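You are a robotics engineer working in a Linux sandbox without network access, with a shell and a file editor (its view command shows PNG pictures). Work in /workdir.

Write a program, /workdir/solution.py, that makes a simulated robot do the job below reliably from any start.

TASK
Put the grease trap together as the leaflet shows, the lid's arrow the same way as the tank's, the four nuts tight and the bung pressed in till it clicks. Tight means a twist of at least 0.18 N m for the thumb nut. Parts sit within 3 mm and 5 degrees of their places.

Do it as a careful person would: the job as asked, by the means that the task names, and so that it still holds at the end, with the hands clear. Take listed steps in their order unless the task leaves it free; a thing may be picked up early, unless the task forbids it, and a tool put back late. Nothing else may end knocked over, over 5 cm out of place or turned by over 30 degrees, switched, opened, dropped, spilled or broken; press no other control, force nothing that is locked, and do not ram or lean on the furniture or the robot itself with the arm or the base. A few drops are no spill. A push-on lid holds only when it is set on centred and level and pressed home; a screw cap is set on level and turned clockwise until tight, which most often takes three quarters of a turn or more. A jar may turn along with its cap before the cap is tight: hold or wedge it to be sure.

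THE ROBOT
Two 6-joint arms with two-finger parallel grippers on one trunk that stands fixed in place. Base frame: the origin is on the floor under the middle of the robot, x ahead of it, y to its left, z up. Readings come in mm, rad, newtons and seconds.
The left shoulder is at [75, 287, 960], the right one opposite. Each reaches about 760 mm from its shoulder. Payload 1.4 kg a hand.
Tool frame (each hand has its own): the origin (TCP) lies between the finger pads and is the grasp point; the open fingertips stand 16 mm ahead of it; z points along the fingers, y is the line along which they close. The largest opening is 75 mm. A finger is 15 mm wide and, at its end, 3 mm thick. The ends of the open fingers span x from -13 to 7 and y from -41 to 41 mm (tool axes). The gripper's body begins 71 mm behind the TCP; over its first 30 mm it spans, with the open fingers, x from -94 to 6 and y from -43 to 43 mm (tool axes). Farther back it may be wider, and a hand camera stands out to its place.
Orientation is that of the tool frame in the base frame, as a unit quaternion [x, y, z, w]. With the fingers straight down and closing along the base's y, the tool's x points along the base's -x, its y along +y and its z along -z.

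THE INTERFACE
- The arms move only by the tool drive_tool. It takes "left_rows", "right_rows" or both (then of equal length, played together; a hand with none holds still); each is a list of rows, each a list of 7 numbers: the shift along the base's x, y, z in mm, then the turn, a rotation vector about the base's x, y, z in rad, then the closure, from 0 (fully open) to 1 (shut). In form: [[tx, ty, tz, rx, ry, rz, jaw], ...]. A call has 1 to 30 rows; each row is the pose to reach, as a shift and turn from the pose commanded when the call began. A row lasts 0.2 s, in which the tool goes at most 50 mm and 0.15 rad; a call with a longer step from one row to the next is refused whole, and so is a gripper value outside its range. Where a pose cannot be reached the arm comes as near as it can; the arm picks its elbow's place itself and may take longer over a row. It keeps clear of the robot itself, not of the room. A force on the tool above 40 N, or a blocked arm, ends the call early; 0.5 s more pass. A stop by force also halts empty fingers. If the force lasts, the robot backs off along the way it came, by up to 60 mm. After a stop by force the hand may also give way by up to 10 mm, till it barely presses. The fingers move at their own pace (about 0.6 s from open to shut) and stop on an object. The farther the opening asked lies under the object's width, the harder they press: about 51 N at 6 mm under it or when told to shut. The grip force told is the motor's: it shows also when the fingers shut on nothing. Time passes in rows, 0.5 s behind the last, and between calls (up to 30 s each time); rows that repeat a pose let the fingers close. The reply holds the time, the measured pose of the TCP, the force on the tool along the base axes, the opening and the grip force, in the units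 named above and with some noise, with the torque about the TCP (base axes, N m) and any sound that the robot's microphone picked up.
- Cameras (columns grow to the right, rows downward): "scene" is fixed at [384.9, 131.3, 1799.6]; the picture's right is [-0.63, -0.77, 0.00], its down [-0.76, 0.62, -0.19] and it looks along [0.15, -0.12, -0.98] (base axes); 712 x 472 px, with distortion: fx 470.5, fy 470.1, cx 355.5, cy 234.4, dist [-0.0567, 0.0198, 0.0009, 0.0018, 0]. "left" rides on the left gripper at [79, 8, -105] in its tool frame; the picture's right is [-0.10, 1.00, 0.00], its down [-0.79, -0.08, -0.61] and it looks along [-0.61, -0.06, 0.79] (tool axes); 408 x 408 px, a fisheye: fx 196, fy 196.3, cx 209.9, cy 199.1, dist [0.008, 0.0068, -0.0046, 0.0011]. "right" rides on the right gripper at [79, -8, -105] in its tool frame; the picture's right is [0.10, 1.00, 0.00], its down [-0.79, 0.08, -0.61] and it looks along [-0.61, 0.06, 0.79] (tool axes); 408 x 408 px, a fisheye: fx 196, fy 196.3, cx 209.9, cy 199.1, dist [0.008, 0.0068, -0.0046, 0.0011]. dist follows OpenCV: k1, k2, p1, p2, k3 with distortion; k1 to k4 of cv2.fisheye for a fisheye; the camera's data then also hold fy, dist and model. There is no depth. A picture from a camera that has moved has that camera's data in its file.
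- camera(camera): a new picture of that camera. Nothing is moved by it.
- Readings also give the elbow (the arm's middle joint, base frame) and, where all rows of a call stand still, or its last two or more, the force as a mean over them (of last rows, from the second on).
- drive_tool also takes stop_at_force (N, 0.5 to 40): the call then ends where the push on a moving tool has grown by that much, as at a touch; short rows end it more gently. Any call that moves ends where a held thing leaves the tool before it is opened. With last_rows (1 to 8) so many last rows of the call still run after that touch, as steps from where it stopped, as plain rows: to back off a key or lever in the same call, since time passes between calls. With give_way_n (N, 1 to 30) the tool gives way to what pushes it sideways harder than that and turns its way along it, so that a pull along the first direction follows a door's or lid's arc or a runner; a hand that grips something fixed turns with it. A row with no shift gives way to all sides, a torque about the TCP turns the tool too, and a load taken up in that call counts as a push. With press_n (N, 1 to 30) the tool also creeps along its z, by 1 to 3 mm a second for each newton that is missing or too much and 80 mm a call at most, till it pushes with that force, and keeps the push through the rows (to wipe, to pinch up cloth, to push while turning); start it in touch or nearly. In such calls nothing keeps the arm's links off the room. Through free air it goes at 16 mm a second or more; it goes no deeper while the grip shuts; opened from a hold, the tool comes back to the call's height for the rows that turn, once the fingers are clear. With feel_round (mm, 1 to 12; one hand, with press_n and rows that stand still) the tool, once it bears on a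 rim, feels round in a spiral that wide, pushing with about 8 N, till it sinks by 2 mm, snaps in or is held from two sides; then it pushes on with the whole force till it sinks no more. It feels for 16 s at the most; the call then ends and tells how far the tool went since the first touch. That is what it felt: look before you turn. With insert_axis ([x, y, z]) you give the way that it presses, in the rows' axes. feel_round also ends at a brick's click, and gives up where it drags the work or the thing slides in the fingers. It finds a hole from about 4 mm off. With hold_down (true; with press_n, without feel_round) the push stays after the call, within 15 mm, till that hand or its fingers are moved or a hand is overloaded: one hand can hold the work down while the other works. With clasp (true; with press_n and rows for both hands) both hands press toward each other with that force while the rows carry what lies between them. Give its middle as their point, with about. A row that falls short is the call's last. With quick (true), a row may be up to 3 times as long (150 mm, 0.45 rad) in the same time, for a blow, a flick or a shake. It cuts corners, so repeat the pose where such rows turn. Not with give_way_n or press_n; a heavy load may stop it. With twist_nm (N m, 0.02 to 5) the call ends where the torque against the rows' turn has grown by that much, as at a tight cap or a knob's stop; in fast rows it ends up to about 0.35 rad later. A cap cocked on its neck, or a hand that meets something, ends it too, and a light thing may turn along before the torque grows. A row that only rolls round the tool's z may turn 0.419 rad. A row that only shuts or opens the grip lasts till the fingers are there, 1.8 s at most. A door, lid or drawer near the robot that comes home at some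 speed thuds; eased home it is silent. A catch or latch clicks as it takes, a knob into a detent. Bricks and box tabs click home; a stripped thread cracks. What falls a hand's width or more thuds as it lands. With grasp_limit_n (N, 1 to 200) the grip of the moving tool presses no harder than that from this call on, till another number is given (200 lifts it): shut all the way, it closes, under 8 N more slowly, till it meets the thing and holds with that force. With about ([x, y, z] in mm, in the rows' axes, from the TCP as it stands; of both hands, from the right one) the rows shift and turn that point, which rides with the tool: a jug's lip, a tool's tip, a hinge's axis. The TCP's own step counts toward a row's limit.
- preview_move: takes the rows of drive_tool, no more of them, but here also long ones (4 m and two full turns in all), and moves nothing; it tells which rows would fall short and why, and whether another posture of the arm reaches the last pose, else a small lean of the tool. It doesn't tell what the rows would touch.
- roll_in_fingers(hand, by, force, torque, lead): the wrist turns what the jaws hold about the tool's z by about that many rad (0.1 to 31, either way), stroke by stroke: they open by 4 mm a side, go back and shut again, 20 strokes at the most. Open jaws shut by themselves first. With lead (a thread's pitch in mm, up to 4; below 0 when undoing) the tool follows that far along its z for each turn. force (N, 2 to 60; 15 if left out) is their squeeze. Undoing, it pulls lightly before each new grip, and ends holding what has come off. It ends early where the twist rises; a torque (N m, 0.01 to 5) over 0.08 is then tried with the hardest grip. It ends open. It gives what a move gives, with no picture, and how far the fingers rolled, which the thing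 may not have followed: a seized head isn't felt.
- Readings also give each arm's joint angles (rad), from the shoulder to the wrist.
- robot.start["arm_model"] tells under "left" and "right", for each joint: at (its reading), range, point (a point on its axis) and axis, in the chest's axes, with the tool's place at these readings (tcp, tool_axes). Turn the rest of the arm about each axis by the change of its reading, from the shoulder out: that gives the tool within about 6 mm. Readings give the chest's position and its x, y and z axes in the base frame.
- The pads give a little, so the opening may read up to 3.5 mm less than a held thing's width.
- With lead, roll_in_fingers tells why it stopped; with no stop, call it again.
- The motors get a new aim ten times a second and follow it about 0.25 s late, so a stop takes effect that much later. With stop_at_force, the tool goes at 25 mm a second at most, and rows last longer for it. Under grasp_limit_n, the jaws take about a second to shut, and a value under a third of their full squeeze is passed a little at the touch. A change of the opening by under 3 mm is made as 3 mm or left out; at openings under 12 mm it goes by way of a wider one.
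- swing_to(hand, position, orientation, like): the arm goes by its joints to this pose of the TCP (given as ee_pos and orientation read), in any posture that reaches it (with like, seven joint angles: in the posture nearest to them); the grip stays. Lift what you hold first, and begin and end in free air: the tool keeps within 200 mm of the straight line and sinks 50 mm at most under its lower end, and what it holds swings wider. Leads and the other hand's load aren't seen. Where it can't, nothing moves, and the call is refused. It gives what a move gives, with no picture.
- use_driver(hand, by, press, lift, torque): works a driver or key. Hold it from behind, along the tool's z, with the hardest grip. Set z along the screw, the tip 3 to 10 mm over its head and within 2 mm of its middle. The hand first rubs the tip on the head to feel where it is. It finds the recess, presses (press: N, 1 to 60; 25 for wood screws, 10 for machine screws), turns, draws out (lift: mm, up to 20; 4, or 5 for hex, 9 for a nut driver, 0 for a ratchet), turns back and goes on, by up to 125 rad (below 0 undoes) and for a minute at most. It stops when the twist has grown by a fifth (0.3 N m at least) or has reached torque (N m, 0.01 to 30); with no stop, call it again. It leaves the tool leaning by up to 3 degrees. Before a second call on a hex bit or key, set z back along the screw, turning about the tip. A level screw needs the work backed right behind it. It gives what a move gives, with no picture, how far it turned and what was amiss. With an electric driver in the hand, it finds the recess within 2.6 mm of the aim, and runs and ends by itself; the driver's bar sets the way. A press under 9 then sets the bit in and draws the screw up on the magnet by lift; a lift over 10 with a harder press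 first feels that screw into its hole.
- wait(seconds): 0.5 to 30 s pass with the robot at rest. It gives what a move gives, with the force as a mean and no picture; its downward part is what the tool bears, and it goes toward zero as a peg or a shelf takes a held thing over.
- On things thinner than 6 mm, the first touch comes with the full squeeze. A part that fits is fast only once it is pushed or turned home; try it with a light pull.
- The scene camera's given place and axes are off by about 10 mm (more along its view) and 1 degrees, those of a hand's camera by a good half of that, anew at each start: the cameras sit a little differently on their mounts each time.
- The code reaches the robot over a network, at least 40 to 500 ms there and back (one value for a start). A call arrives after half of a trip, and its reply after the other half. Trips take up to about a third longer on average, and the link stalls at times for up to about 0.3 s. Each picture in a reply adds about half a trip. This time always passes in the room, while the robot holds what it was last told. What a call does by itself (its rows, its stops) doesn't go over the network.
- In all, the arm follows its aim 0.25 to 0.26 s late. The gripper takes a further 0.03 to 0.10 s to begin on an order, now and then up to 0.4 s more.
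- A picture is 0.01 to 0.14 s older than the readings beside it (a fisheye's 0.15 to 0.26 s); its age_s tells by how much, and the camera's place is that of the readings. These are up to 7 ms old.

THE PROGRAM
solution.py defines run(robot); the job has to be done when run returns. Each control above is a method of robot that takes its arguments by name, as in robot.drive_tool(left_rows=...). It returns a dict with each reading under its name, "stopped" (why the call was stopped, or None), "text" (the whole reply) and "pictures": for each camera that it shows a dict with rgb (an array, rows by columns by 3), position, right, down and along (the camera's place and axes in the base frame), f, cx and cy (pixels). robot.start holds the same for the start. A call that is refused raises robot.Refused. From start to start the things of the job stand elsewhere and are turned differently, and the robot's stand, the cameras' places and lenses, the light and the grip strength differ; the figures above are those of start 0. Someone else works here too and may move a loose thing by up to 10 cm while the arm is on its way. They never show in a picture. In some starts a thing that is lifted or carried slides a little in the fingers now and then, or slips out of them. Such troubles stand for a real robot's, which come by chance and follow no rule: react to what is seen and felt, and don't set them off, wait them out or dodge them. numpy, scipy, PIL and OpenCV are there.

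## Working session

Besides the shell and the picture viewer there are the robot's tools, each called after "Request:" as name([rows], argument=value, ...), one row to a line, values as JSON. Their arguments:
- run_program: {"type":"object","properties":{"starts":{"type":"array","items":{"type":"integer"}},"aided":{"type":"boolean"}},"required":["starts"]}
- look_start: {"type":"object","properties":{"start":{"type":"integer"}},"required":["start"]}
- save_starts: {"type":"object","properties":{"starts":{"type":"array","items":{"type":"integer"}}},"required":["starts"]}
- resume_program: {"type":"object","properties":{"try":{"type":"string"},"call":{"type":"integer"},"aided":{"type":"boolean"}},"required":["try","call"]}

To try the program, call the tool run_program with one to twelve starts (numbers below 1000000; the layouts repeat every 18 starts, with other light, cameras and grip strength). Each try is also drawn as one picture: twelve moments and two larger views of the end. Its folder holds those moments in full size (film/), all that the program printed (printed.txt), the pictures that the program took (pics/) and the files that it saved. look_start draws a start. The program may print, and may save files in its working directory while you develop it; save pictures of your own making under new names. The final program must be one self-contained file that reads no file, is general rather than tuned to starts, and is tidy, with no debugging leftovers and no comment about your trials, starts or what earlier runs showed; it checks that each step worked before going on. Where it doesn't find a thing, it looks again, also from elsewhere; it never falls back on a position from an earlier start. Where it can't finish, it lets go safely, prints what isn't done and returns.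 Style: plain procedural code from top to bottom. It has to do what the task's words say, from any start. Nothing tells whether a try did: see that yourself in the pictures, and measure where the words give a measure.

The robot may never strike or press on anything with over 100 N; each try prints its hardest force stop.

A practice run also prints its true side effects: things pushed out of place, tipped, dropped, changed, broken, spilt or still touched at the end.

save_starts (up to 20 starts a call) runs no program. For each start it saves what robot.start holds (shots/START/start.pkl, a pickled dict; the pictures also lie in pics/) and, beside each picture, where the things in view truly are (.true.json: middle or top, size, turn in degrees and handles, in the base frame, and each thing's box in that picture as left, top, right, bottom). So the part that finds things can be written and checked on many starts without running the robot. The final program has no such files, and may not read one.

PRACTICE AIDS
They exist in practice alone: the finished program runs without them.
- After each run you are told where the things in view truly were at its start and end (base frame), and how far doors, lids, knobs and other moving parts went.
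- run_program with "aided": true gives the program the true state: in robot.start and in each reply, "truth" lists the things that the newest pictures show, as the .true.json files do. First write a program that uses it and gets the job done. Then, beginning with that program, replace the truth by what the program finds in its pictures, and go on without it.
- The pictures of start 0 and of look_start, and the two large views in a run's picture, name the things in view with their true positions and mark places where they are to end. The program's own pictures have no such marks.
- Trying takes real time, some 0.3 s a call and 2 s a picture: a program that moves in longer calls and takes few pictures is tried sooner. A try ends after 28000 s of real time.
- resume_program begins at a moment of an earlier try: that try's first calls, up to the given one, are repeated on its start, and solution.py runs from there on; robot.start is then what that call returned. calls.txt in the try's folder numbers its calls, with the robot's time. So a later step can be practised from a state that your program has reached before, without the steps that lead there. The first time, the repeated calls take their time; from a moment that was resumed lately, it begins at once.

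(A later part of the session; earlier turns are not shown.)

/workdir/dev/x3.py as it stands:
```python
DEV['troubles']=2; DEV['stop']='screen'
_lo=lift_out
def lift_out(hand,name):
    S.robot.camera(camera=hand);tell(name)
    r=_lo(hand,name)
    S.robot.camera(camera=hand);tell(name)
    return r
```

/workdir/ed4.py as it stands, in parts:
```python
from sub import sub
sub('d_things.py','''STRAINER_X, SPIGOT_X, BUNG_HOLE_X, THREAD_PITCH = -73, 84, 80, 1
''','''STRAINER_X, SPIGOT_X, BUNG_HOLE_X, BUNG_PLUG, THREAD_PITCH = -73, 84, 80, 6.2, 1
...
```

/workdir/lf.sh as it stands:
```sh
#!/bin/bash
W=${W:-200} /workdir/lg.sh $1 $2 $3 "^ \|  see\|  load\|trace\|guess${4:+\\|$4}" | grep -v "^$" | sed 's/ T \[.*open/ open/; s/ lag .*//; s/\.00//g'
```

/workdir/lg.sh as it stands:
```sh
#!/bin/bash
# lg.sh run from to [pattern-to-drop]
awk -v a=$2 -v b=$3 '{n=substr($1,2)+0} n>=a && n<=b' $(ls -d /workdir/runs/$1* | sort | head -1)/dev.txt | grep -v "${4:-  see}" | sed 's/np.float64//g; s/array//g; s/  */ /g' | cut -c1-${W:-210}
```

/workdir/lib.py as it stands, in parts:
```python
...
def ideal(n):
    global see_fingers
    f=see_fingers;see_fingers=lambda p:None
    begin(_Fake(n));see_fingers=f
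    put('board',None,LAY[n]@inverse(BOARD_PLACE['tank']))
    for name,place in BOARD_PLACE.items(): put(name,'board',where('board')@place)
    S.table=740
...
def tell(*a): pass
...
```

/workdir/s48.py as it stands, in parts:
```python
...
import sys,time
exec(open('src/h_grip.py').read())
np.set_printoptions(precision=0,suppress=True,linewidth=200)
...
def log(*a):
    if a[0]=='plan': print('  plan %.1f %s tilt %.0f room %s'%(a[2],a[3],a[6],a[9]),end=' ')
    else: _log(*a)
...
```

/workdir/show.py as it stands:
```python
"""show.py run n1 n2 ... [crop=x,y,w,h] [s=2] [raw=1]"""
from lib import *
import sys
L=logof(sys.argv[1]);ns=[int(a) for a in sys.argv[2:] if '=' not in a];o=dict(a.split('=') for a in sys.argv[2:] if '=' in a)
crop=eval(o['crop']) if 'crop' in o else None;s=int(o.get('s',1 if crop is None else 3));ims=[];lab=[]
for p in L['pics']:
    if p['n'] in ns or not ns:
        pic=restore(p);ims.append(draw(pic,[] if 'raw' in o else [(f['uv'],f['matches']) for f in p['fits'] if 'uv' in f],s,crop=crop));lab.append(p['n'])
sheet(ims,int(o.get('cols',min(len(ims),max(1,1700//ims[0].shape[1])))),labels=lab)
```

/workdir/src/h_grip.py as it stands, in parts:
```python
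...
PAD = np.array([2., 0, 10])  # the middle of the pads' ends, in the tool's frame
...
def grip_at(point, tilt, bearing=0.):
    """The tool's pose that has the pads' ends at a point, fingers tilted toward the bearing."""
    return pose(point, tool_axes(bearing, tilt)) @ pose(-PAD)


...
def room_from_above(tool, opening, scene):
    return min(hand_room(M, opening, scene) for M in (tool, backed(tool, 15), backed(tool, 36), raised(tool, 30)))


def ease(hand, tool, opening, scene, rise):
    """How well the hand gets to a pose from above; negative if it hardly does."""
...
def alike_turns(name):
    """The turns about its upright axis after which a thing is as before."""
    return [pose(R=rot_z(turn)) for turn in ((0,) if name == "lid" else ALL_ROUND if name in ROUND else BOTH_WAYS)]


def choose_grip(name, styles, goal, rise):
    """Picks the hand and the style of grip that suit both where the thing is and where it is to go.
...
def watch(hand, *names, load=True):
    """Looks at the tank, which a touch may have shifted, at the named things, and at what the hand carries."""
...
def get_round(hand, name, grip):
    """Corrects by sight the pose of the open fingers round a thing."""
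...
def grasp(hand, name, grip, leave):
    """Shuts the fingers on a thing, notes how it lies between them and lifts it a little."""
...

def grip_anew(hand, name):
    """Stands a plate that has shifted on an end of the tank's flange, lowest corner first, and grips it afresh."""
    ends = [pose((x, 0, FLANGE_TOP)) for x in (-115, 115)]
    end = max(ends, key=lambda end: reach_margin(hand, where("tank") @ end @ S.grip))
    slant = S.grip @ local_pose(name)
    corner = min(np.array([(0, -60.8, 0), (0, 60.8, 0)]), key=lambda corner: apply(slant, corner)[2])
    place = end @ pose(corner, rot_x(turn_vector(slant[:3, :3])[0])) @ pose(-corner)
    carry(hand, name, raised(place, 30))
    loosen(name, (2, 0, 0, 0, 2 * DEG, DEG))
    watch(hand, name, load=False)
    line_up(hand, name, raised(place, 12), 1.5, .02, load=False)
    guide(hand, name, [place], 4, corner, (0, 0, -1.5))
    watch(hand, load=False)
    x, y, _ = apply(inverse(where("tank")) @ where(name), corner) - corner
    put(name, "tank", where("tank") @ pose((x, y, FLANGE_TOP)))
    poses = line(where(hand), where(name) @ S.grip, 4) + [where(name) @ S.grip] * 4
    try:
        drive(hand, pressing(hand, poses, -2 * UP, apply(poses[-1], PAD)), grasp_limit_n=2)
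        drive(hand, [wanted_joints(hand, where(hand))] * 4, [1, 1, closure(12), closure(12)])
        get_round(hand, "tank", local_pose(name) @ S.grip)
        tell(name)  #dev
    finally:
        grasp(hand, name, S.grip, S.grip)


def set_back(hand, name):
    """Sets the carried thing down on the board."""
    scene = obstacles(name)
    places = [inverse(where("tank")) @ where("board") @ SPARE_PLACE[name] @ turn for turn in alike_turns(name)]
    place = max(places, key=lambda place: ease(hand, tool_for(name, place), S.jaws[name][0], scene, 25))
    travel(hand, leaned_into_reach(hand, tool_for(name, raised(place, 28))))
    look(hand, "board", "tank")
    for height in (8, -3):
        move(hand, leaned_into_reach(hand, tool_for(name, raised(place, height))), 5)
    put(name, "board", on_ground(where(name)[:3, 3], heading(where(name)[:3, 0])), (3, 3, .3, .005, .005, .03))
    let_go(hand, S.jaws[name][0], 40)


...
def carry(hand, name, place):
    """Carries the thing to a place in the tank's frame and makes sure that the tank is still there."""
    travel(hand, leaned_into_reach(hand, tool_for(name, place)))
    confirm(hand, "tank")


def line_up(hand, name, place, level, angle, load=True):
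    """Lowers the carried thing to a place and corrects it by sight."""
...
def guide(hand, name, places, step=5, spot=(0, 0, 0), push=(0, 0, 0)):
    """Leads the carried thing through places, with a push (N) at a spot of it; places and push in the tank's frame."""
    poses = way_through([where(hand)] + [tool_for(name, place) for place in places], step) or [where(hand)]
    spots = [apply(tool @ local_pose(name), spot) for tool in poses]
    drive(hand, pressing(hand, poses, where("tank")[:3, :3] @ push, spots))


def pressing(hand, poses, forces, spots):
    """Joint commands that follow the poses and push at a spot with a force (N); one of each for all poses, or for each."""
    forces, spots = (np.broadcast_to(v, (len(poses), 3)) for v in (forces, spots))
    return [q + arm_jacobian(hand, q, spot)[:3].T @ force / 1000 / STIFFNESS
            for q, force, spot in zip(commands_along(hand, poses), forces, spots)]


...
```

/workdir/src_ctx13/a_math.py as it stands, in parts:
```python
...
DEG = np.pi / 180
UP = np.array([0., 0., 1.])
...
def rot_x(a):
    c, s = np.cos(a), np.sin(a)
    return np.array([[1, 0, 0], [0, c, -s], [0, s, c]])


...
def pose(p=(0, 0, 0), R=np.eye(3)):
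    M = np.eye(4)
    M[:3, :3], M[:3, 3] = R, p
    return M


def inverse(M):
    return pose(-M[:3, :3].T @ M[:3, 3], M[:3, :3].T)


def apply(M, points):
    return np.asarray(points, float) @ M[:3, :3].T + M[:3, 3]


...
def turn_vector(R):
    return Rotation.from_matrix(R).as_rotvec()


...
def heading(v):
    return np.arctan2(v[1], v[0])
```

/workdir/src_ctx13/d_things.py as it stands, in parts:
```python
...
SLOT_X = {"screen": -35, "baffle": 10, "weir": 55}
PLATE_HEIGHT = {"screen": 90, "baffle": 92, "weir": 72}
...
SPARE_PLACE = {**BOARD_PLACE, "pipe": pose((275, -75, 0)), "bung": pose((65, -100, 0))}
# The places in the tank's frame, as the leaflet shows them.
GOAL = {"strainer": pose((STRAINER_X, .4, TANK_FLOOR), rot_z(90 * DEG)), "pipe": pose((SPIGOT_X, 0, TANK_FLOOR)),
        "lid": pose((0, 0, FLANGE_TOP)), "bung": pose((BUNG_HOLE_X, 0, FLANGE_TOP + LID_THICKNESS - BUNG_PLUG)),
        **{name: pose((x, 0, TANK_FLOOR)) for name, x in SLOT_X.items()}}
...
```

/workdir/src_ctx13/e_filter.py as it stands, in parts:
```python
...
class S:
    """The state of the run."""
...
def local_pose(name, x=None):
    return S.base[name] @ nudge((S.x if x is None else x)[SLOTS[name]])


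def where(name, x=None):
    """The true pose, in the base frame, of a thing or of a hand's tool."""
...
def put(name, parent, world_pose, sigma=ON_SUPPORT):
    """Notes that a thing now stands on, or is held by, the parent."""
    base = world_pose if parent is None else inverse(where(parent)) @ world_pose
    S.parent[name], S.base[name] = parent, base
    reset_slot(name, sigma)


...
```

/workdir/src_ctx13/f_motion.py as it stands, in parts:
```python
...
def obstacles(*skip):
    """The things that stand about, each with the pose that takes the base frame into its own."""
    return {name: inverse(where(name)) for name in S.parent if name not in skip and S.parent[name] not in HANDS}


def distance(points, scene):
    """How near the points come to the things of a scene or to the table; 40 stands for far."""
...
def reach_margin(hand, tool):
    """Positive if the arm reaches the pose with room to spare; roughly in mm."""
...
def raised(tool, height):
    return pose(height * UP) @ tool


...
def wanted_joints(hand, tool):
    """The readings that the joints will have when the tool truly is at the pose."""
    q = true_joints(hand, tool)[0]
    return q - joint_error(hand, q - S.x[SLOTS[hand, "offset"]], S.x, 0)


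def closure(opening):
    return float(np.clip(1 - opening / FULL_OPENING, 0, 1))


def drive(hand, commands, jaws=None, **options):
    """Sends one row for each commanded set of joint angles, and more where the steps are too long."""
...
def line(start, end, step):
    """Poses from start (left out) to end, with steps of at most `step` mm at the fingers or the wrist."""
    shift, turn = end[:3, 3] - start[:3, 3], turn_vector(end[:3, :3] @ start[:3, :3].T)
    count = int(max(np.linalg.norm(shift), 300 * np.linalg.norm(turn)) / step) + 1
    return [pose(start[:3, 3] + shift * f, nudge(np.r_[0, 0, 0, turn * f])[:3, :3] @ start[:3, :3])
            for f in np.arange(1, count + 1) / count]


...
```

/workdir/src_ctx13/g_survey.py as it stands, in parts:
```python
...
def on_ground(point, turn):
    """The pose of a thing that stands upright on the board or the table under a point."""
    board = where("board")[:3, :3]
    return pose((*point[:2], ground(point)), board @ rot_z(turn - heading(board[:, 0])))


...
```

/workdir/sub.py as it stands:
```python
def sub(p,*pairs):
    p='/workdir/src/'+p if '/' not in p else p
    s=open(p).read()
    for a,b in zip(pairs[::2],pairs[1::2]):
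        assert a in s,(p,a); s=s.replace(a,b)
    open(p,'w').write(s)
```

```bash
cd /workdir && cat > s64.py <<'E'
from lib import *
import sys
log=lambda *a:None
import lib; lib.log=log
for n in range(int(sys.argv[1]),18,2):
    ideal(n); out=[]
    for name in SLOT_X:
        styles = [(grip_at((0, y, PLATE_HEIGHT[name] - depth), tilt * DEG, 90 * DEG), .05 * tilt - .15 * y - .4 * depth)
              for tilt in range(16, 77, 4) for y in (0, -15, -30, -42, -50) for depth in (15, 21)]
        sc,hand,grip,leave=choose_grip(name,styles,GOAL[name],105)
        scene=obstacles(name)
        r=[]
        for x in (160,215,265,320):
            best=max(((ease(hand,where('board')@pose((x,y,0))@t@leave,12,scene,30),y,where('board')@pose((x,y,0))@t@leave) for y in (66,40) for t in alike_turns(name)),key=lambda o:o[0])
            r.append('%d/%d:%4.0f(%3.0f,%3.0f)'%(x,best[1],best[0],reach_margin(hand,best[2]),room_from_above(best[2],12,scene)))
        print(n,name,hand,'tilt %.0f'%(np.arccos(-leave[2,2])/DEG),*r,flush=True)
        put(name,'tank',where('tank')@GOAL[name])
E
export OMP_NUM_THREADS=1 OPENBLAS_NUM_THREADS=1; (python3 s64.py 0 > o0.txt 2>&1 & python3 s64.py 1 > o1.txt 2>&1; wait); sort -n -s -k1,1 o0.txt o1.txt | grep -v "^plan"
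```

```text
0 screen right tilt 40 160/66:   8(116,  6) 215/66:   7(124,  4) 265/66:   9(124, 10) 320/66:   9(118, 10)
0 baffle right tilt 36 160/66:   8( 99,  8) 215/66:   9(106, 10) 265/66:   9(107, 10) 320/66:  10(101, 15)
0 weir right tilt 28 160/66:   2( 68,  3) 215/66:   9( 75, 10) 265/66:   9( 76, 10) 320/66:  10( 71, 15)
1 screen left tilt 72 160/40:  -1( 73,  2) 215/66:  -4( 74,  2) 265/66:  -4( 56,  2) 320/40:  -7(  4,  6)
1 baffle left tilt 36 160/66:   7( 55,  8) 215/40:   5( 21, 10) 265/40:-127(-23, 10) 320/40:-176(-73, 15)
1 weir left tilt 36 160/66:   0( 66,  2) 215/40:   7( 30,  7) 265/40:-118(-15, 10) 320/40:-168(-65, 11)
2 screen left tilt 72 160/40:  -1( 67,  2) 215/66:  -4( 69,  2) 265/66:  -4( 30,  2) 320/40:-124(-24,  6)
2 baffle left tilt 40 160/66:   7( 47,  7) 215/40:  -0(  9,  6) 265/40:-140(-36, 10) 320/40:-190(-88, 11)
2 weir left tilt 52 160/40: -11( 99, -0) 215/40:   6( 46,  5) 265/40: -35( -3,  5) 320/40:-158(-57,  9)
3 screen left tilt 60 160/40:   6(119,  8) 215/66:   6( 88,  6) 265/40:   6( 48,  8) 320/40: -41( -5, 13)
3 baffle left tilt 36 160/66:   7( 52,  8) 215/40:   6( 22, 10) 265/40:-124(-21, 10) 320/40:-172(-69, 15)
3 weir left tilt 36 160/66:   0( 63,  2) 215/40:   7( 32,  7) 265/40:-114(-11, 10) 320/40:-163(-60, 11)
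4 screen left tilt 60 160/40:   6(105,  8) 215/66:   6( 89,  6) 265/40:   6( 44,  8) 320/40:-113(-11, 13)
4 baffle left tilt 32 160/66:   7( 57,  7) 215/40:   6( 24, 11) 265/40:-125(-21, 11) 320/40:-174(-70, 16)
4 weir left tilt 36 160/66:   0( 71,  2) 215/40:   6( 36,  5) 265/40:-112( -9, 10) 320/40:-162(-60,  9)
5 screen right tilt 44 160/66:   8(123,  4) 215/40:   3(157,  3) 265/66:   9(133,  7) 320/40:   9(154,  8)
5 baffle right tilt 40 160/66:   8(106,  7) 215/66:   8(114,  6) 265/66:   9(116, 10) 320/66:   9(112, 11)
5 weir right tilt 32 160/66:  -6( 76,  1) 215/66:   8( 84,  6) 265/66:   9( 86, 10) 320/66:   9( 81, 11)
6 screen right tilt 48 160/66:   8(131,  5) 215/40:   5(168,  3) 265/40:   8(173,  5) 320/40:   9(171,  8)
6 baffle right tilt 40 160/66:   8(100,  7) 215/66:   8(111,  6) 265/66:   9(116, 10) 320/66:   9(114, 11)
6 weir right tilt 32 160/66:  -6( 70,  1) 215/66:   8( 81,  6) 265/66:   9( 85, 10) 320/66:   9( 83, 11)
7 screen left tilt 60 160/40:   6(109,  8) 215/66:   6( 88,  6) 265/40:   6( 44,  8) 320/40:-112(-11, 13)
7 baffle left tilt 32 160/66:   7( 51,  7) 215/40:   5( 19, 11) 265/40:-129(-25, 11) 320/40:-177(-74, 16)
7 weir left tilt 36 160/66:   0( 65,  2) 215/40:   6( 31,  5) 265/40:-116(-13, 10) 320/40:-166(-63,  9)
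8 screen left tilt 60 160/40:   7(131,  8) 215/66:   6( 93,  6) 265/40:   6( 57,  8) 320/40:  -7(  5, 13)
8 baffle left tilt 36 160/66:   7( 46,  8) 215/40:   5( 20, 10) 265/40:-124(-21, 10) 320/40:-170(-67, 15)
8 weir left tilt 36 160/66:   0( 58,  2) 215/40:   7( 31,  7) 265/40:-113(-11, 10) 320/40:-160(-58, 11)
9 screen right tilt 44 160/66:   8(125,  4) 215/40:   3(161,  3) 265/66:   9(139,  7) 320/40:   9(160,  8)
9 baffle right tilt 40 160/66:   8(108,  7) 215/66:   8(118,  6) 265/66:   9(121, 10) 320/66:   9(118, 11)
9 weir right tilt 32 160/66:  -6( 79,  1) 215/66:   8( 88,  6) 265/66:   9( 91, 10) 320/66:   9( 88, 11)
10 screen left tilt 72 160/40:  -1( 62,  2) 215/66:  -4( 65,  2) 265/66:  -4( 29,  2) 320/40:-127(-27,  6)
10 baffle left tilt 40 160/66:   7( 52,  7) 215/40:   2( 13,  6) 265/40:-137(-34, 10) 320/40:-188(-85, 11)
10 weir left tilt 52 160/40: -12(100, -0) 215/40:   6( 47,  5) 265/40: -33( -2,  5) 320/40:-158(-57,  9)
11 screen right tilt 28 160/66:   8(148,  7) 215/66:   8(159,  6) 265/66:   9(162, 11) 320/66:  10(158, 16)
11 baffle right tilt 20 160/66:   8(113,  7) 215/66:   9(123, 11) 265/66:   9(126, 11) 320/66:  10(123, 16)
11 weir right tilt 16 160/66:   8(101,  5) 215/66:  10(111, 16) 265/66:  10(114, 16) 320/66:  10(111, 16)
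12 screen left tilt 60 160/40:   6(116,  8) 215/66:   6( 97,  6) 265/40:   6( 56,  8) 320/40: -17(  2, 13)
12 baffle left tilt 32 160/66:   7( 51,  7) 215/40:   6( 21, 11) 265/40:-125(-21, 11) 320/40:-172(-69, 16)
12 weir left tilt 36 160/66:   0( 66,  2) 215/40:   7( 35,  5) 265/40:-111( -8, 10) 320/40:-160(-57,  9)
13 screen left tilt 72 160/40:  -1( 66,  2) 215/66:  -4( 68,  2) 265/66:  -4( 50,  2) 320/40: -35( -4,  6)
13 baffle left tilt 36 160/66:   7( 57,  8) 215/40:   6( 21, 10) 265/40:-127(-24, 10) 320/40:-177(-74, 15)
13 weir left tilt 36 160/66:   0( 68,  2) 215/40:   7( 30,  7) 265/40:-119(-16, 10) 320/40:-169(-67, 11)
14 screen left tilt 76 160/66:  -1( 57,  2) 215/66: -27( 52, -4) 265/66: -19( 22, -2) 320/66:-134(-34,  3)
14 baffle left tilt 40 160/66:   7( 36,  7) 215/40: -42( -3,  6) 265/40:-153(-50, 10) 320/40:-204(-101, 11)
14 weir left tilt 52 160/40: -12( 84, -0) 215/40:   6( 31,  5) 265/40:-120(-18,  5) 320/40:-173(-72,  9)
15 screen left tilt 60 160/40:   6(106,  8) 215/66:   6( 87,  6) 265/40:   6( 42,  8) 320/40:-115(-13, 13)
15 baffle left tilt 32 160/66:   7( 53,  7) 215/40:   5( 20, 11) 265/40:-128(-24, 11) 320/40:-177(-74, 16)
15 weir left tilt 36 160/66:   0( 67,  2) 215/40:   6( 32,  5) 265/40:-116(-13, 10) 320/40:-165(-63,  9)
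16 screen left tilt 72 160/40:  -1( 87,  2) 215/66:  -4( 87,  2) 265/66:  -4( 55,  2) 320/40:   1(  7,  6)
16 baffle left tilt 40 160/66:   7( 51,  7) 215/40:   5( 20,  6) 265/40:-127(-23, 10) 320/40:-175(-72, 11)
16 weir left tilt 52 160/40: -11(115, -0) 215/40:   6( 65,  5) 265/40:   4( 18,  5) 320/40:-135(-34,  9)
17 screen left tilt 72 160/40:  -1( 61,  2) 215/66:  -4( 64,  2) 265/66:  -4( 41,  2) 320/66:-115(-15,  6)
17 baffle left tilt 36 160/66:   7( 55,  8) 215/40:   4( 17, 10) 265/40:-132(-28, 10) 320/40:-183(-79, 15)
17 weir left tilt 36 160/66:  -0( 65,  2) 215/40:   7( 26,  7) 265/40:-124(-21, 10) 320/40:-175(-73, 11)
```

```bash
cd /workdir && python3 - <<'E'
from sub import sub
s=open('src/h_grip.py').read()
a=s.index('def grip_anew('); b=s.index('def set_back(')
new='''def grip_anew(hand, name):
    """Stands a plate that has shifted on the board, lowest corner first, lets it settle and grips it afresh."""
    scene, slant = obstacles(name), S.grip @ local_pose(name)
    spots = [where("board") @ pose((x, y, 0)) @ turn for x in (160, 215) for y in (40, 66) for turn in alike_turns(name)]
    spot = max(spots, key=lambda spot: ease(hand, spot @ S.grip, 12, scene, 30))
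    corner = min(np.array([(0, -60.8, 0), (0, 60.8, 0)]), key=lambda corner: apply(slant, corner)[2])
    place = inverse(where("tank")) @ spot @ pose(corner, rot_x(turn_vector(slant[:3, :3])[0])) @ pose(-corner)
    carry(hand, name, raised(place, 35))
    line_up(hand, name, raised(place, 14), 2, .03, load=False)
    guide(hand, name, [raised(place, -2)])
    watch(hand, load=False)
    middle = apply(where(name), corner) - spot[:3, :3] @ corner
    put(name, "board", on_ground(middle, heading(spot[:3, 0])), (1, 12, .3, .2 * DEG, 4 * DEG, 2 * DEG))
    poses = line(where(hand), where(name) @ S.grip, 4) + [where(name) @ S.grip] * 4
    try:
        drive(hand, pressing(hand, poses, -2 * UP, apply(poses[-1], PAD)), grasp_limit_n=2)
        drive(hand, [wanted_joints(hand, where(hand))] * 4, [1, 1, closure(12), closure(12)])
        get_round(hand, name, S.grip)
        tell(name)  #dev
    finally:
        grasp(hand, name, S.grip, S.grip)


'''
open('src/h_grip.py','w').write(s[:a]+new+s[b:])
E
grep -n "def on_ground" -A8 src/g_survey.py; python3 build.py dev/x3.py 063_start187 67
```

```text
93:def on_ground(point, turn):
94-    """The pose of a thing that stands upright on the board or the table under a point."""
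95-    board = where("board")[:3, :3]
96-    return pose((*point[:2], ground(point)), board @ rot_z(turn - heading(board[:, 0])))
97-
98-
99-def edge_layer(picture, x, y, z):
100-    """The picture's colour gradients as they would lie on a level plane."""
101-    X = apply(inverse(camera_at(picture["camera"])), np.stack([x, y, np.full(x.shape, z)], -1))
/workdir/runs/063_start187
```

Request:
resume_program(try="063_start187", call=67, aided=true)

```text
start 187: the program ran to its end; ended at 177 s after 68 calls; force stops 0; side effects: gt screen is still touched; picture: runs/064_start187/film.png
truly, at the start (base frame, mm): grease trap tank middle [451.0, 395.0, 818.0], turned -43.0 degrees; perforated screen middle [679.0, 215.0, 797.0], turned -43.0 degrees; arched baffle middle [606.0, 283.0, 798.0], turned -43.0 degrees; low weir middle [643.0, 249.0, 788.0], turned -43.0 degrees; crumb strainer middle [528.0, 163.0, 798.0], turned 47.0 degrees; outlet pipe middle [609.0, 88.0, 792.0], turned -43.0 degrees; trap lid middle [230.0, 543.0, 768.0], turned 47.0 degrees; thumb nut middle [259.0, 372.0, 761.0], turned -43.0 degrees; thumb nut middle [303.0, 332.0, 761.0], turned -43.0 degrees; thumb nut middle [347.0, 291.0, 761.0], turned -43.0 degrees; thumb nut middle [391.0, 250.0, 761.0], turned -43.0 degrees; inspection bung middle [435.0, 209.0, 765.0], turned -43.0 degrees; white parts board middle [422.0, 364.0, 754.0], turned -43.0 degrees; tart middle [200.0, 741.0, 754.0], turned -168.0 degrees; grease trap leaflet middle [651.0, 618.0, 873.0], turned -32.0 degrees
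truly, at the end (base frame, mm): grease trap tank middle [451.0, 395.0, 818.0], turned -43.0 degrees; perforated screen middle [459.0, 448.0, 909.0], turned -41.0 degrees; arched baffle middle [606.0, 283.0, 798.0], turned -43.0 degrees; low weir middle [643.0, 249.0, 788.0], turned -43.0 degrees; crumb strainer middle [528.0, 163.0, 798.0], turned 47.0 degrees; outlet pipe middle [609.0, 88.0, 792.0], turned -43.0 degrees; trap lid middle [230.0, 543.0, 768.0], turned 47.0 degrees; thumb nut middle [303.0, 332.0, 761.0], turned -43.0 degrees; thumb nut middle [347.0, 291.0, 761.0], turned -43.0 degrees; thumb nut middle [391.0, 250.0, 761.0], turned -43.0 degrees; inspection bung middle [435.0, 209.0, 765.0], turned -43.0 degrees; white parts board middle [422.0, 364.0, 754.0], turned -43.0 degrees; grease trap leaflet middle [651.0, 618.0, 873.0], turned -32.0 degrees; tart middle [200.0, 741.0, 754.0], turned -168.0 degrees
screen: the screen does not enter its slot
screen: the screen does not enter its slot
EXC SystemExit()
```

```bash
cd /workdir && ./lf.sh 064_start187 20 200 "holds\|plan" | cut -c1-170
```

```text
[71] truth screen [217.4 -14.7 29. ] yaw 1 tilt 40 | belief [216.3 1.4 41.2] yaw -0.5 tilt 5.7
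[73] truth screen [221.9 -7.7 25. ] yaw 2 tilt 38 | belief [220.5 9. 38. ] yaw 0.7 tilt 3.9
[78] truth screen [221.2 -8.4 25. ] yaw 2 tilt 37 | belief [219.2 9.4 37.4] yaw 1.1 tilt 2.8
[83] truth screen [221.1 -9.8 25. ] yaw 2 tilt 35 | belief [218.8 8.4 37.5] yaw 1.1 tilt 1.9
[88] truth screen [221.8 -9.2 25. ] yaw 2 tilt 35 | belief [218.9 9.3 37.5] yaw 1.3 tilt 1.9
[94] truth screen [222.7 -5.7 24. ] yaw 3 tilt 35 | belief [221.4 13. 37.4] yaw 1.1 tilt 2.2
[97] closing in [ 2.4 3.4 0.8 -0.2 0.6 1.2] F [-1.7 0.8 0. ] open 12 grip 0
[99] closing in [ 0.7 -0.9 0.4 0.5 0.2 0.1] F [-0.2 -0.1 0.9] open 12 grip 0.10
[99] closed in [ 0.7 -0.9 0.4 0.5 0.2 0.1]
[99] truth screen [220.6 37.6 0. ] yaw -1 tilt 0 | belief [222. 12.4 0.3] yaw 0.2 tilt 0.1
[100] shut F [-0.5 0.8 0.5] open 2.20 grip 55.80
[101] truth screen [224.2 38.2 0. ] yaw 0 tilt 0 | belief [223.1 12.1 0.4] yaw -0.2 tilt 0.3
[102] lifted 0 21.14 [ 3.8 0.6 3. -0.2 0.1 0.1] F [ 0.9 -0.6 -2.4] open 2.20 grip 55.40
[103] truth screen [224.2 38.2 20. ] yaw 0 tilt 0 | belief [222.2 12.7 21.5] yaw -0.1 tilt 0.1
[106] truth screen [-35.3 23.2 152. ] yaw 0 tilt 9 | belief [-35.5 -4.8 147.8] yaw -0.3 tilt 9.6
[108] SEEMS [-0.8 -0.3 -4.7 -0.1 -0.4 -0.4]
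[110] truth screen [-47.3 24.3 138. ] yaw 0 tilt 9 | belief [-47.3 -3.6 133.9] yaw -0.3 tilt 9.1
[115] truth screen [-35.2 24.6 133. ] yaw 0 tilt 10 | belief [-34.7 -2.7 129. ] yaw -0.3 tilt 10.3
[121] truth screen [-30.3 44.2 112. ] yaw 2 tilt 6 | belief [-28.6 16.5 109.8] yaw 1.5 tilt 5.6
[121] in slot [ 10.6 -39.5 87.1 6.9 80. 96.9] F [-1.5 -1.3 6.1] open 2.20 grip 55.80
[121] TROUBLE screen the screen does not enter its slot
[121] == trouble screen t=153 real=88
[125] truth screen [-35.2 24.6 154. ] yaw 0 tilt 10 | belief [-34.8 -3.2 149.4] yaw -0.5 tilt 9.7
[127] truth screen [-35.2 24.6 130. ] yaw 0 tilt 10 | belief [-35.4 -3.1 125.8] yaw -0.3 tilt 9.5
[129] truth screen [-33.8 24.5 133. ] yaw 0 tilt 10 | belief [-34.8 -2.5 128.7] yaw -0.0 tilt 9.8
[135] truth screen [-30.3 44.2 112. ] yaw 2 tilt 6 | belief [-28.7 15.6 109.4] yaw 1.7 tilt 5.7
[135] in slot [ 10.8 -40.3 86.6 6.7 79.2 96.5] F [-2.2 -0.6 5.5] open 2.20 grip 56.10
[135] TROUBLE screen the screen does not enter its slot
[135] == trouble screen t=176 real=108
[135] EXC Traceback (most recent call last):
[135] end real=108
```

```bash
cd /workdir && ./lg.sh 064_start187 96 100 | grep "see" | cut -c1-150; python3 show.py 064_start187 97 99 s=2; cp v/a.png v/b.png;  python3 show.py 064_start187 97 99 103 s=4 raw=1 crop=150,40,120,220
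```

```text
(no output)
```

View /workdir/v/b.png

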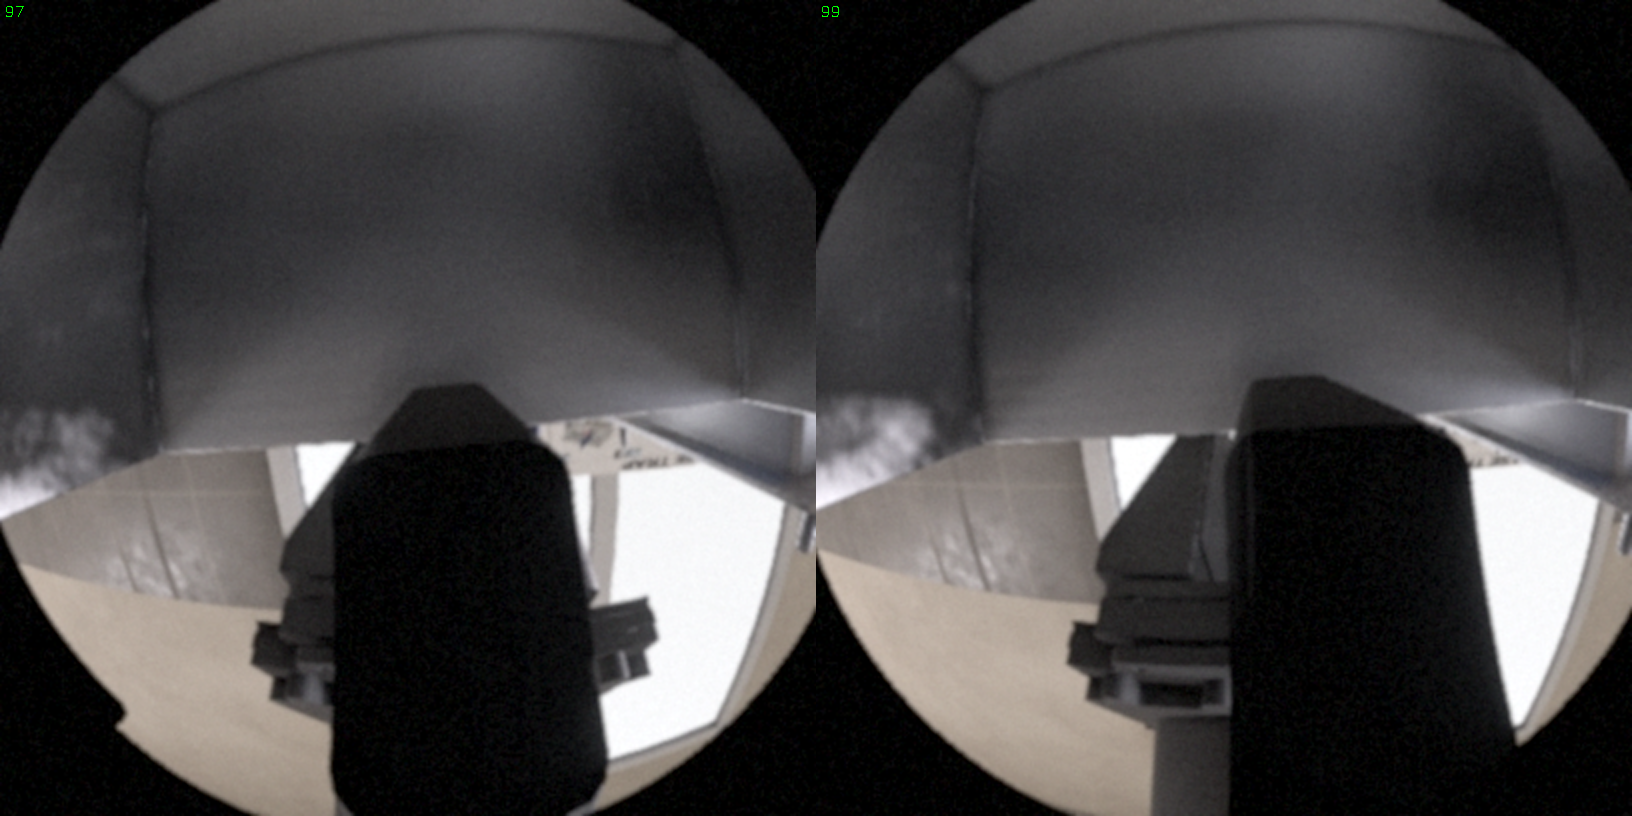

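View /workdir/v/a.png

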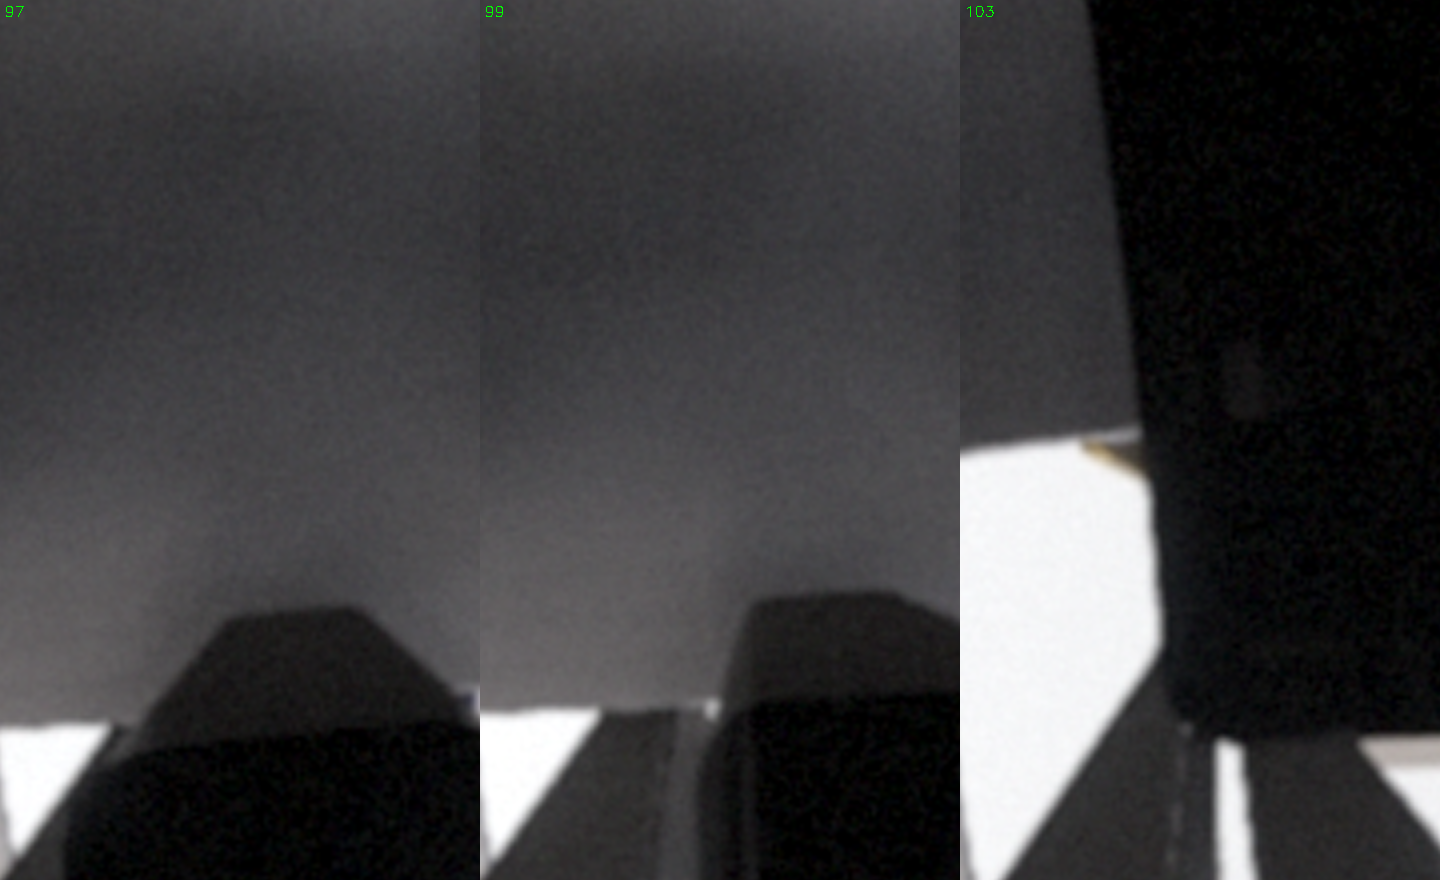

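```bash
cd /workdir && cat > s64.py <<'E'
from lib import *
import sys
log=lambda *a:None
import lib; lib.log=log
C={'screen':[(144,40),(148,40),(148,66),(152,30)],'baffle':[(150,66),(160,66),(160,40),(190,66)],'weir':[(160,20),(215,40),(215,66),(215,20)]}
for n in (0,1,2,3,5,6,11,14,16)[int(sys.argv[1])::2]:
    ideal(n); out=[]
    for name in SLOT_X:
        styles = [(grip_at((0, y, PLATE_HEIGHT[name] - depth), tilt * DEG, 90 * DEG), .05 * tilt - .15 * y - .4 * depth)
              for tilt in range(16, 77, 4) for y in (0, -15, -30, -42, -50) for depth in (15, 21)]
        sc,hand,grip,leave=choose_grip(name,styles,GOAL[name],105)
        scene=obstacles(name)
        r=[]
        for x,y in C[name]:
            best=max(((ease(hand,where('board')@pose((x,y,0))@t@leave,12,scene,30),y,where('board')@pose((x,y,0))@t@leave) for t in alike_turns(name)),key=lambda o:o[0])
            eye=apply(best[2],S.base[hand][:3,3]); sight=np.linspace(eye,apply(where('board'),(x,y-60,5)),30)[:-4]
            r.append('%d/%d:%4.0f(%3.0f,%3.0f,v%3.0f)'%(x,best[1],best[0],reach_margin(hand,best[2]),room_from_above(best[2],12,scene),distance(sight,scene)))
        print(n,name,hand,'tilt %.0f'%(np.arccos(-leave[2,2])/DEG),*r,flush=True)
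        put(name,'tank',where('tank')@GOAL[name])
E
export OMP_NUM_THREADS=1 OPENBLAS_NUM_THREADS=1; (python3 s64.py 0 > o0.txt 2>&1 & python3 s64.py 1 > o1.txt 2>&1; wait); sort -n -s -k1,1 o0.txt o1.txt | grep -v "^plan" | sort -s -k2,2
```

```text
0 baffle right tilt 36 150/66:  -0( 97,  2,v  4) 160/66:   8( 99,  8,v  4) 160/40:   8(123,  6,v -7) 190/66:   9(104, 10,v  4)
1 baffle left tilt 36 150/66:  -2( 63,  2,v 12) 160/66:   7( 55,  8,v  5) 160/40:   7( 68,  6,v  0) 190/66:   7( 30, 10,v  5)
2 baffle left tilt 40 150/66:  -3( 56,  2,v 12) 160/66:   7( 47,  7,v  3) 160/40:   6( 59,  4,v  0) 190/66:   5( 21,  6,v  3)
3 baffle left tilt 36 150/66:  -1( 59,  2,v 12) 160/66:   7( 52,  8,v  5) 160/40:   7( 67,  6,v  0) 190/66:   7( 28, 10,v  5)
5 baffle right tilt 40 150/66:  -1(103,  2,v  2) 160/66:   8(106,  7,v  2) 160/40:   8(130,  4,v -7) 190/66:   8(111,  6,v  2)
6 baffle right tilt 40 150/66:  -1( 97,  2,v  3) 160/66:   8(100,  7,v  2) 160/40:   8(124,  4,v -7) 190/66:   8(107,  6,v  2)
11 baffle right tilt 20 150/66:   5(110,  3,v 20) 160/66:   8(113,  7,v 20) 160/40:   8(137,  7,v  1) 190/66:   9(120, 13,v  8)
14 baffle left tilt 40 150/66:  -3( 45,  2,v 12) 160/66:   7( 36,  7,v  3) 160/40:   6( 47,  4,v  0) 190/66:  -1(  9,  6,v  2)
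16 baffle left tilt 40 150/66:  -3( 59,  2,v 12) 160/66:   7( 51,  7,v  3) 160/40:   6( 66,  4,v  0) 190/66:   7( 27,  6,v  2)
0 screen right tilt 40 144/40: -12(137, -1,v  8) 148/40: -10(138, -0,v  4) 148/66: -10(113, -0,v  4) 152/30:  -4(148,  1,v  0)
1 screen left tilt 72 144/40: -14( 75, -1,v  9) 148/40:  -5( 74,  1,v  9) 148/66:  -6( 83,  1,v  9) 152/30:  -3( 70,  2,v  6)
2 screen left tilt 72 144/40: -14( 68, -1,v 10) 148/40:  -5( 68,  1,v 10) 148/66:  -7( 76,  1,v 10) 152/30:  -3( 64,  2,v  6)
3 screen left tilt 60 144/40: -10(121,  0,v 13) 148/40: -10(121,  0,v 10) 148/66: -15(128, -1,v 12) 152/30:   6(117,  7,v  6)
5 screen right tilt 44 144/40: -11(143, -0,v  7) 148/40:  -8(144,  0,v  4) 148/66:  -7(120,  0,v  4) 152/30: -20(155, -3,v -0)
6 screen right tilt 48 144/40: -14(150, -1,v  7) 148/40: -13(152, -1,v  4) 148/66: -12(128, -1,v  4) 152/30: -27(162, -4,v  0)
11 screen right tilt 28 144/40: -10(167, -0,v  9) 148/40:  -9(168,  0,v  5) 148/66:  -9(145,  0,v 12) 152/30:   8(178,  4,v  2)
14 screen left tilt 76 144/40: -10( 50,  0,v  8) 148/40: -10( 49,  0,v  8) 148/66: -17( 58, -1,v  8) 152/30: -17( 46, -1,v  6)
16 screen left tilt 72 144/40: -14( 90, -1,v 10) 148/40:  -5( 89,  1,v 10) 148/66:  -6( 98,  1,v 10) 152/30:  -3( 85,  2,v  6)
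0 weir right tilt 28 160/20:   2(112,  3,v -7) 215/40:   9(101, 10,v -8) 215/66:   9( 75, 10,v  5) 215/20:   9(120, 10,v-22)
1 weir left tilt 36 160/20:  -0( 88,  2,v -2) 215/40:   7( 30,  7,v-18) 215/66:   4( 19,  5,v -5) 215/20:   7( 39, 11,v-28)
2 weir left tilt 52 160/20:  -6(104,  1,v -2) 215/40:   6( 46,  5,v-29) 215/66:  -2( 39,  2,v-26) 215/20: -10( 50,  0,v-26)
3 weir left tilt 36 160/20:   0( 89,  2,v -2) 215/40:   7( 32,  7,v-18) 215/66:   4( 19,  5,v -5) 215/20:   7( 41, 11,v-28)
5 weir right tilt 32 160/20:  -6(120,  1,v -7) 215/40:   8(110,  6,v-13) 215/66:   8( 84,  6,v  0) 215/20:   9(129,  7,v-24)
6 weir right tilt 32 160/20:  -6(114,  1,v -7) 215/40:   8(106,  6,v-12) 215/66:   8( 81,  6,v  1) 215/20:   9(126,  7,v-24)
11 weir right tilt 16 160/20:   8(144,  5,v -6) 215/40:  10(136, 16,v  1) 215/66:  10(111, 16,v 16) 215/20:  10(155, 16,v-13)
14 weir left tilt 52 160/20:  -6( 89,  1,v -2) 215/40:   6( 31,  5,v-28) 215/66:  -2( 25,  2,v-26) 215/20: -10( 35,  0,v-26)
16 weir left tilt 52 160/20:  -6(123,  1,v -2) 215/40:   6( 65,  5,v-29) 215/66:  -1( 55,  2,v-26) 215/20: -10( 72,  0,v-26)
```

```bash
cd /workdir && python3 - <<'E'
from sub import sub
sub('h_grip.py','''    scene, slant = obstacles(name), S.grip @ local_pose(name)
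    spots = [where("board") @ pose((x, y, 0)) @ turn for x in (160, 215) for y in (40, 66) for turn in alike_turns(name)]
    spot = max(spots, key=lambda spot: ease(hand, spot @ S.grip, 12, scene, 30))
''','''    def worth(spot):
        sight = np.linspace(apply(spot @ S.grip, S.base[hand][:3, 3]), apply(spot, (0, -40, 20)), 20)
        return ease(hand, spot @ S.grip, 12, scene, 30) + min(distance(sight, scene), 4)

    scene, slant = obstacles(name), S.grip @ local_pose(name)
    spot = max((where("board") @ pose(xyz) @ turn for xyz in PLATE_SPOTS for turn in alike_turns(name)), key=worth)
    log("spot", apply(inverse(where("board")), spot[:3, 3]), float(worth(spot)))  #dev
''')
sub('d_things.py','''# The places in the tank's frame''','''PLATE_SPOTS = [(154, 35, 0), (160, 66, 0), (215, 40, 0), (215, 66, 0), (265, 66, 0)]
# The places in the tank's frame''')
E
python3 build.py dev/x3.py 063_start187 67
```

```text
/workdir/runs/063_start187
```

Request:
resume_program(try="063_start187", call=67, aided=true)

```text
start 187: the program ran to its end; ended at 149 s after 51 calls; force stops 0; side effects: none; picture: runs/065_start187/film.png
truly, at the start (base frame, mm): grease trap tank middle [451.0, 395.0, 818.0], turned -43.0 degrees; perforated screen middle [679.0, 215.0, 797.0], turned -43.0 degrees; arched baffle middle [606.0, 283.0, 798.0], turned -43.0 degrees; low weir middle [643.0, 249.0, 788.0], turned -43.0 degrees; crumb strainer middle [528.0, 163.0, 798.0], turned 47.0 degrees; outlet pipe middle [609.0, 88.0, 792.0], turned -43.0 degrees; trap lid middle [230.0, 543.0, 768.0], turned 47.0 degrees; thumb nut middle [259.0, 372.0, 761.0], turned -43.0 degrees; thumb nut middle [303.0, 332.0, 761.0], turned -43.0 degrees; thumb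 nut middle [347.0, 291.0, 761.0], turned -43.0 degrees; thumb nut middle [391.0, 250.0, 761.0], turned -43.0 degrees; inspection bung middle [435.0, 209.0, 765.0], turned -43.0 degrees; white parts board middle [422.0, 364.0, 754.0], turned -43.0 degrees; tart middle [200.0, 741.0, 754.0], turned -168.0 degrees; grease trap leaflet middle [651.0, 618.0, 873.0], turned -32.0 degrees
truly, at the end (base frame, mm): grease trap tank middle [451.0, 395.0, 818.0], turned -43.0 degrees; perforated screen middle [601.0, 335.0, 803.0], turned -43.0 degrees; arched baffle middle [609.0, 281.0, 798.0], turned -43.0 degrees; low weir middle [643.0, 249.0, 788.0], turned -43.0 degrees; crumb strainer middle [531.0, 162.0, 798.0], turned 48.0 degrees; outlet pipe middle [609.0, 88.0, 792.0], turned -43.0 degrees; trap lid middle [230.0, 543.0, 768.0], turned 47.0 degrees; thumb nut middle [259.0, 372.0, 761.0], turned -43.0 degrees; thumb nut middle [303.0, 332.0, 761.0], turned -43.0 degrees; thumb nut middle [347.0, 291.0, 761.0], turned -43.0 degrees; thumb nut middle [391.0, 250.0, 761.0], turned -43.0 degrees; inspection bung middle [435.0, 209.0, 765.0], turned -43.0 degrees; white parts board middle [422.0, 364.0, 754.0], turned -43.0 degrees; grease trap leaflet middle [651.0, 618.0, 873.0], turned -32.0 degrees
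screen: the left arm was stopped: stopped in row 2 (left hand): the held thing left the tool; the commanded pose is now the measured one
screen: the screen was not where it was thought to be
EXC SystemExit()
```

```bash
cd /workdir && ./lf.sh 065_start187 20 200 "holds\|plan" | cut -c1-170
```

```text
[68] spot [154. 35. 0.] 9.75
[71] truth screen [158.6 -17.6 33. ] yaw 1 tilt 39 | belief [157. -0.4 45.2] yaw -0.1 tilt 5.2
[73] truth screen [160.9 -11.3 25. ] yaw 2 tilt 37 | belief [159.9 5. 37.9] yaw 0.9 tilt 3.6
[78] truth screen [160.2 -12. 25. ] yaw 2 tilt 35 | belief [159. 4.3 37.3] yaw 1.2 tilt 2.3
[83] truth screen [160.2 -10.5 24. ] yaw 2 tilt 35 | belief [158.2 5.8 37.3] yaw 1.5 tilt 2.4
[88] truth screen [159.6 -9.8 24. ] yaw 2 tilt 34 | belief [157.7 5.9 37.2] yaw 1.6 tilt 2.2
[94] truth screen [163.3 -5. 24. ] yaw 3 tilt 35 | belief [163.3 11.3 37.4] yaw 1.6 tilt 2.4
[97] closing in [-39.4 -36.9 -38.8 8.1 -5.8 -7.9] F [-1.4 1.1 -0.1] open 10.80 grip 0.10
[102] closing in [-23.8 -18.5 -11.4 5.2 -2.2 -4. ] F [-3.9 -3.4 12.5] open 11.50 grip 3.20
[107] closing in [-23. -18.4 -11.4 5.2 -2.3 -3.8] F [-2.3 -1.7 12.8] open 11.50 grip 3.60
[111] closed in [-23.4 -17.8 -11.5 4.9 -2.1 -3.9]
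[112] !! stopped in row 2 (left hand): the held thing left the tool; the commanded pose is now the measured one
[112] TROUBLE screen the left arm was stopped: stopped in row 2 (left hand): the held thing left the tool; the commanded pose is now the measured one
[112] == trouble screen t=134 real=48
[118] TROUBLE screen the screen was not where it was thought to be
[118] == trouble screen t=149 real=59
[118] EXC Traceback (most recent call last):
[118] end real=59
```

```bash
cd /workdir && grep "^\[9[3-7]\]" runs/065_start187/dev.txt | cut -c1-200; sed -n 80,97p src/g_survey.py; python3 show.py 065_start187 94 97 s=2
```

```text
[94]   see left tank True 168 0.84 [ 0.3  0.4 -0.5 -0.1 -0.1 -0.1]
[94]   truth screen [163.3  -5.   24. ] yaw 3.00 tilt 35 | belief [163.3  11.3  37.4] yaw 1.6 tilt 2.4
[97]   see left board False 469 0.58 [0. 0. 0. 0. 0. 0.]
[97]   see left board False 468 0.57 [0. 0. 0. 0. 0. 0.]
[97]   see left board True 20 0.83 [-2.2 -0.2  0.5 -0.1  0.5 -0.1]
[97]   see left tank True 55 0.75 [ 1.5  1.3 -0.9  0.1 -0.2 -0. ]
[97]   see left screen True 46 0.67 [ 0.5 22.5  0.4  0.1 15.6  2.8]
[97] closing in [-39.4 -36.9 -38.8   8.1  -5.8  -7.9] F [-1.4  1.1 -0.1] T [ 3. -8.  0.] open 10.80 grip 0.10 lag [-2.5 -0.4  1.7  3.7 -3.7  0.5]

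# ---------------------------------------------------------------- finding a thing that is not where it was

ROUND = ["pipe", "bung", *NUTS]


def ground(point):
    """The height of the board, or else of the table, under a point."""
    x, y, _ = apply(inverse(where("board")), point)
    on_board = abs(x) < 360 and abs(y) < 140
    return apply(where("board"), (x, y, 0 if on_board else -TABLE_BELOW_BOARD))[2]


def on_ground(point, turn):
    """The pose of a thing that stands upright on the board or the table under a point."""
    board = where("board")[:3, :3]
    return pose((*point[:2], ground(point)), board @ rot_z(turn - heading(board[:, 0])))
```

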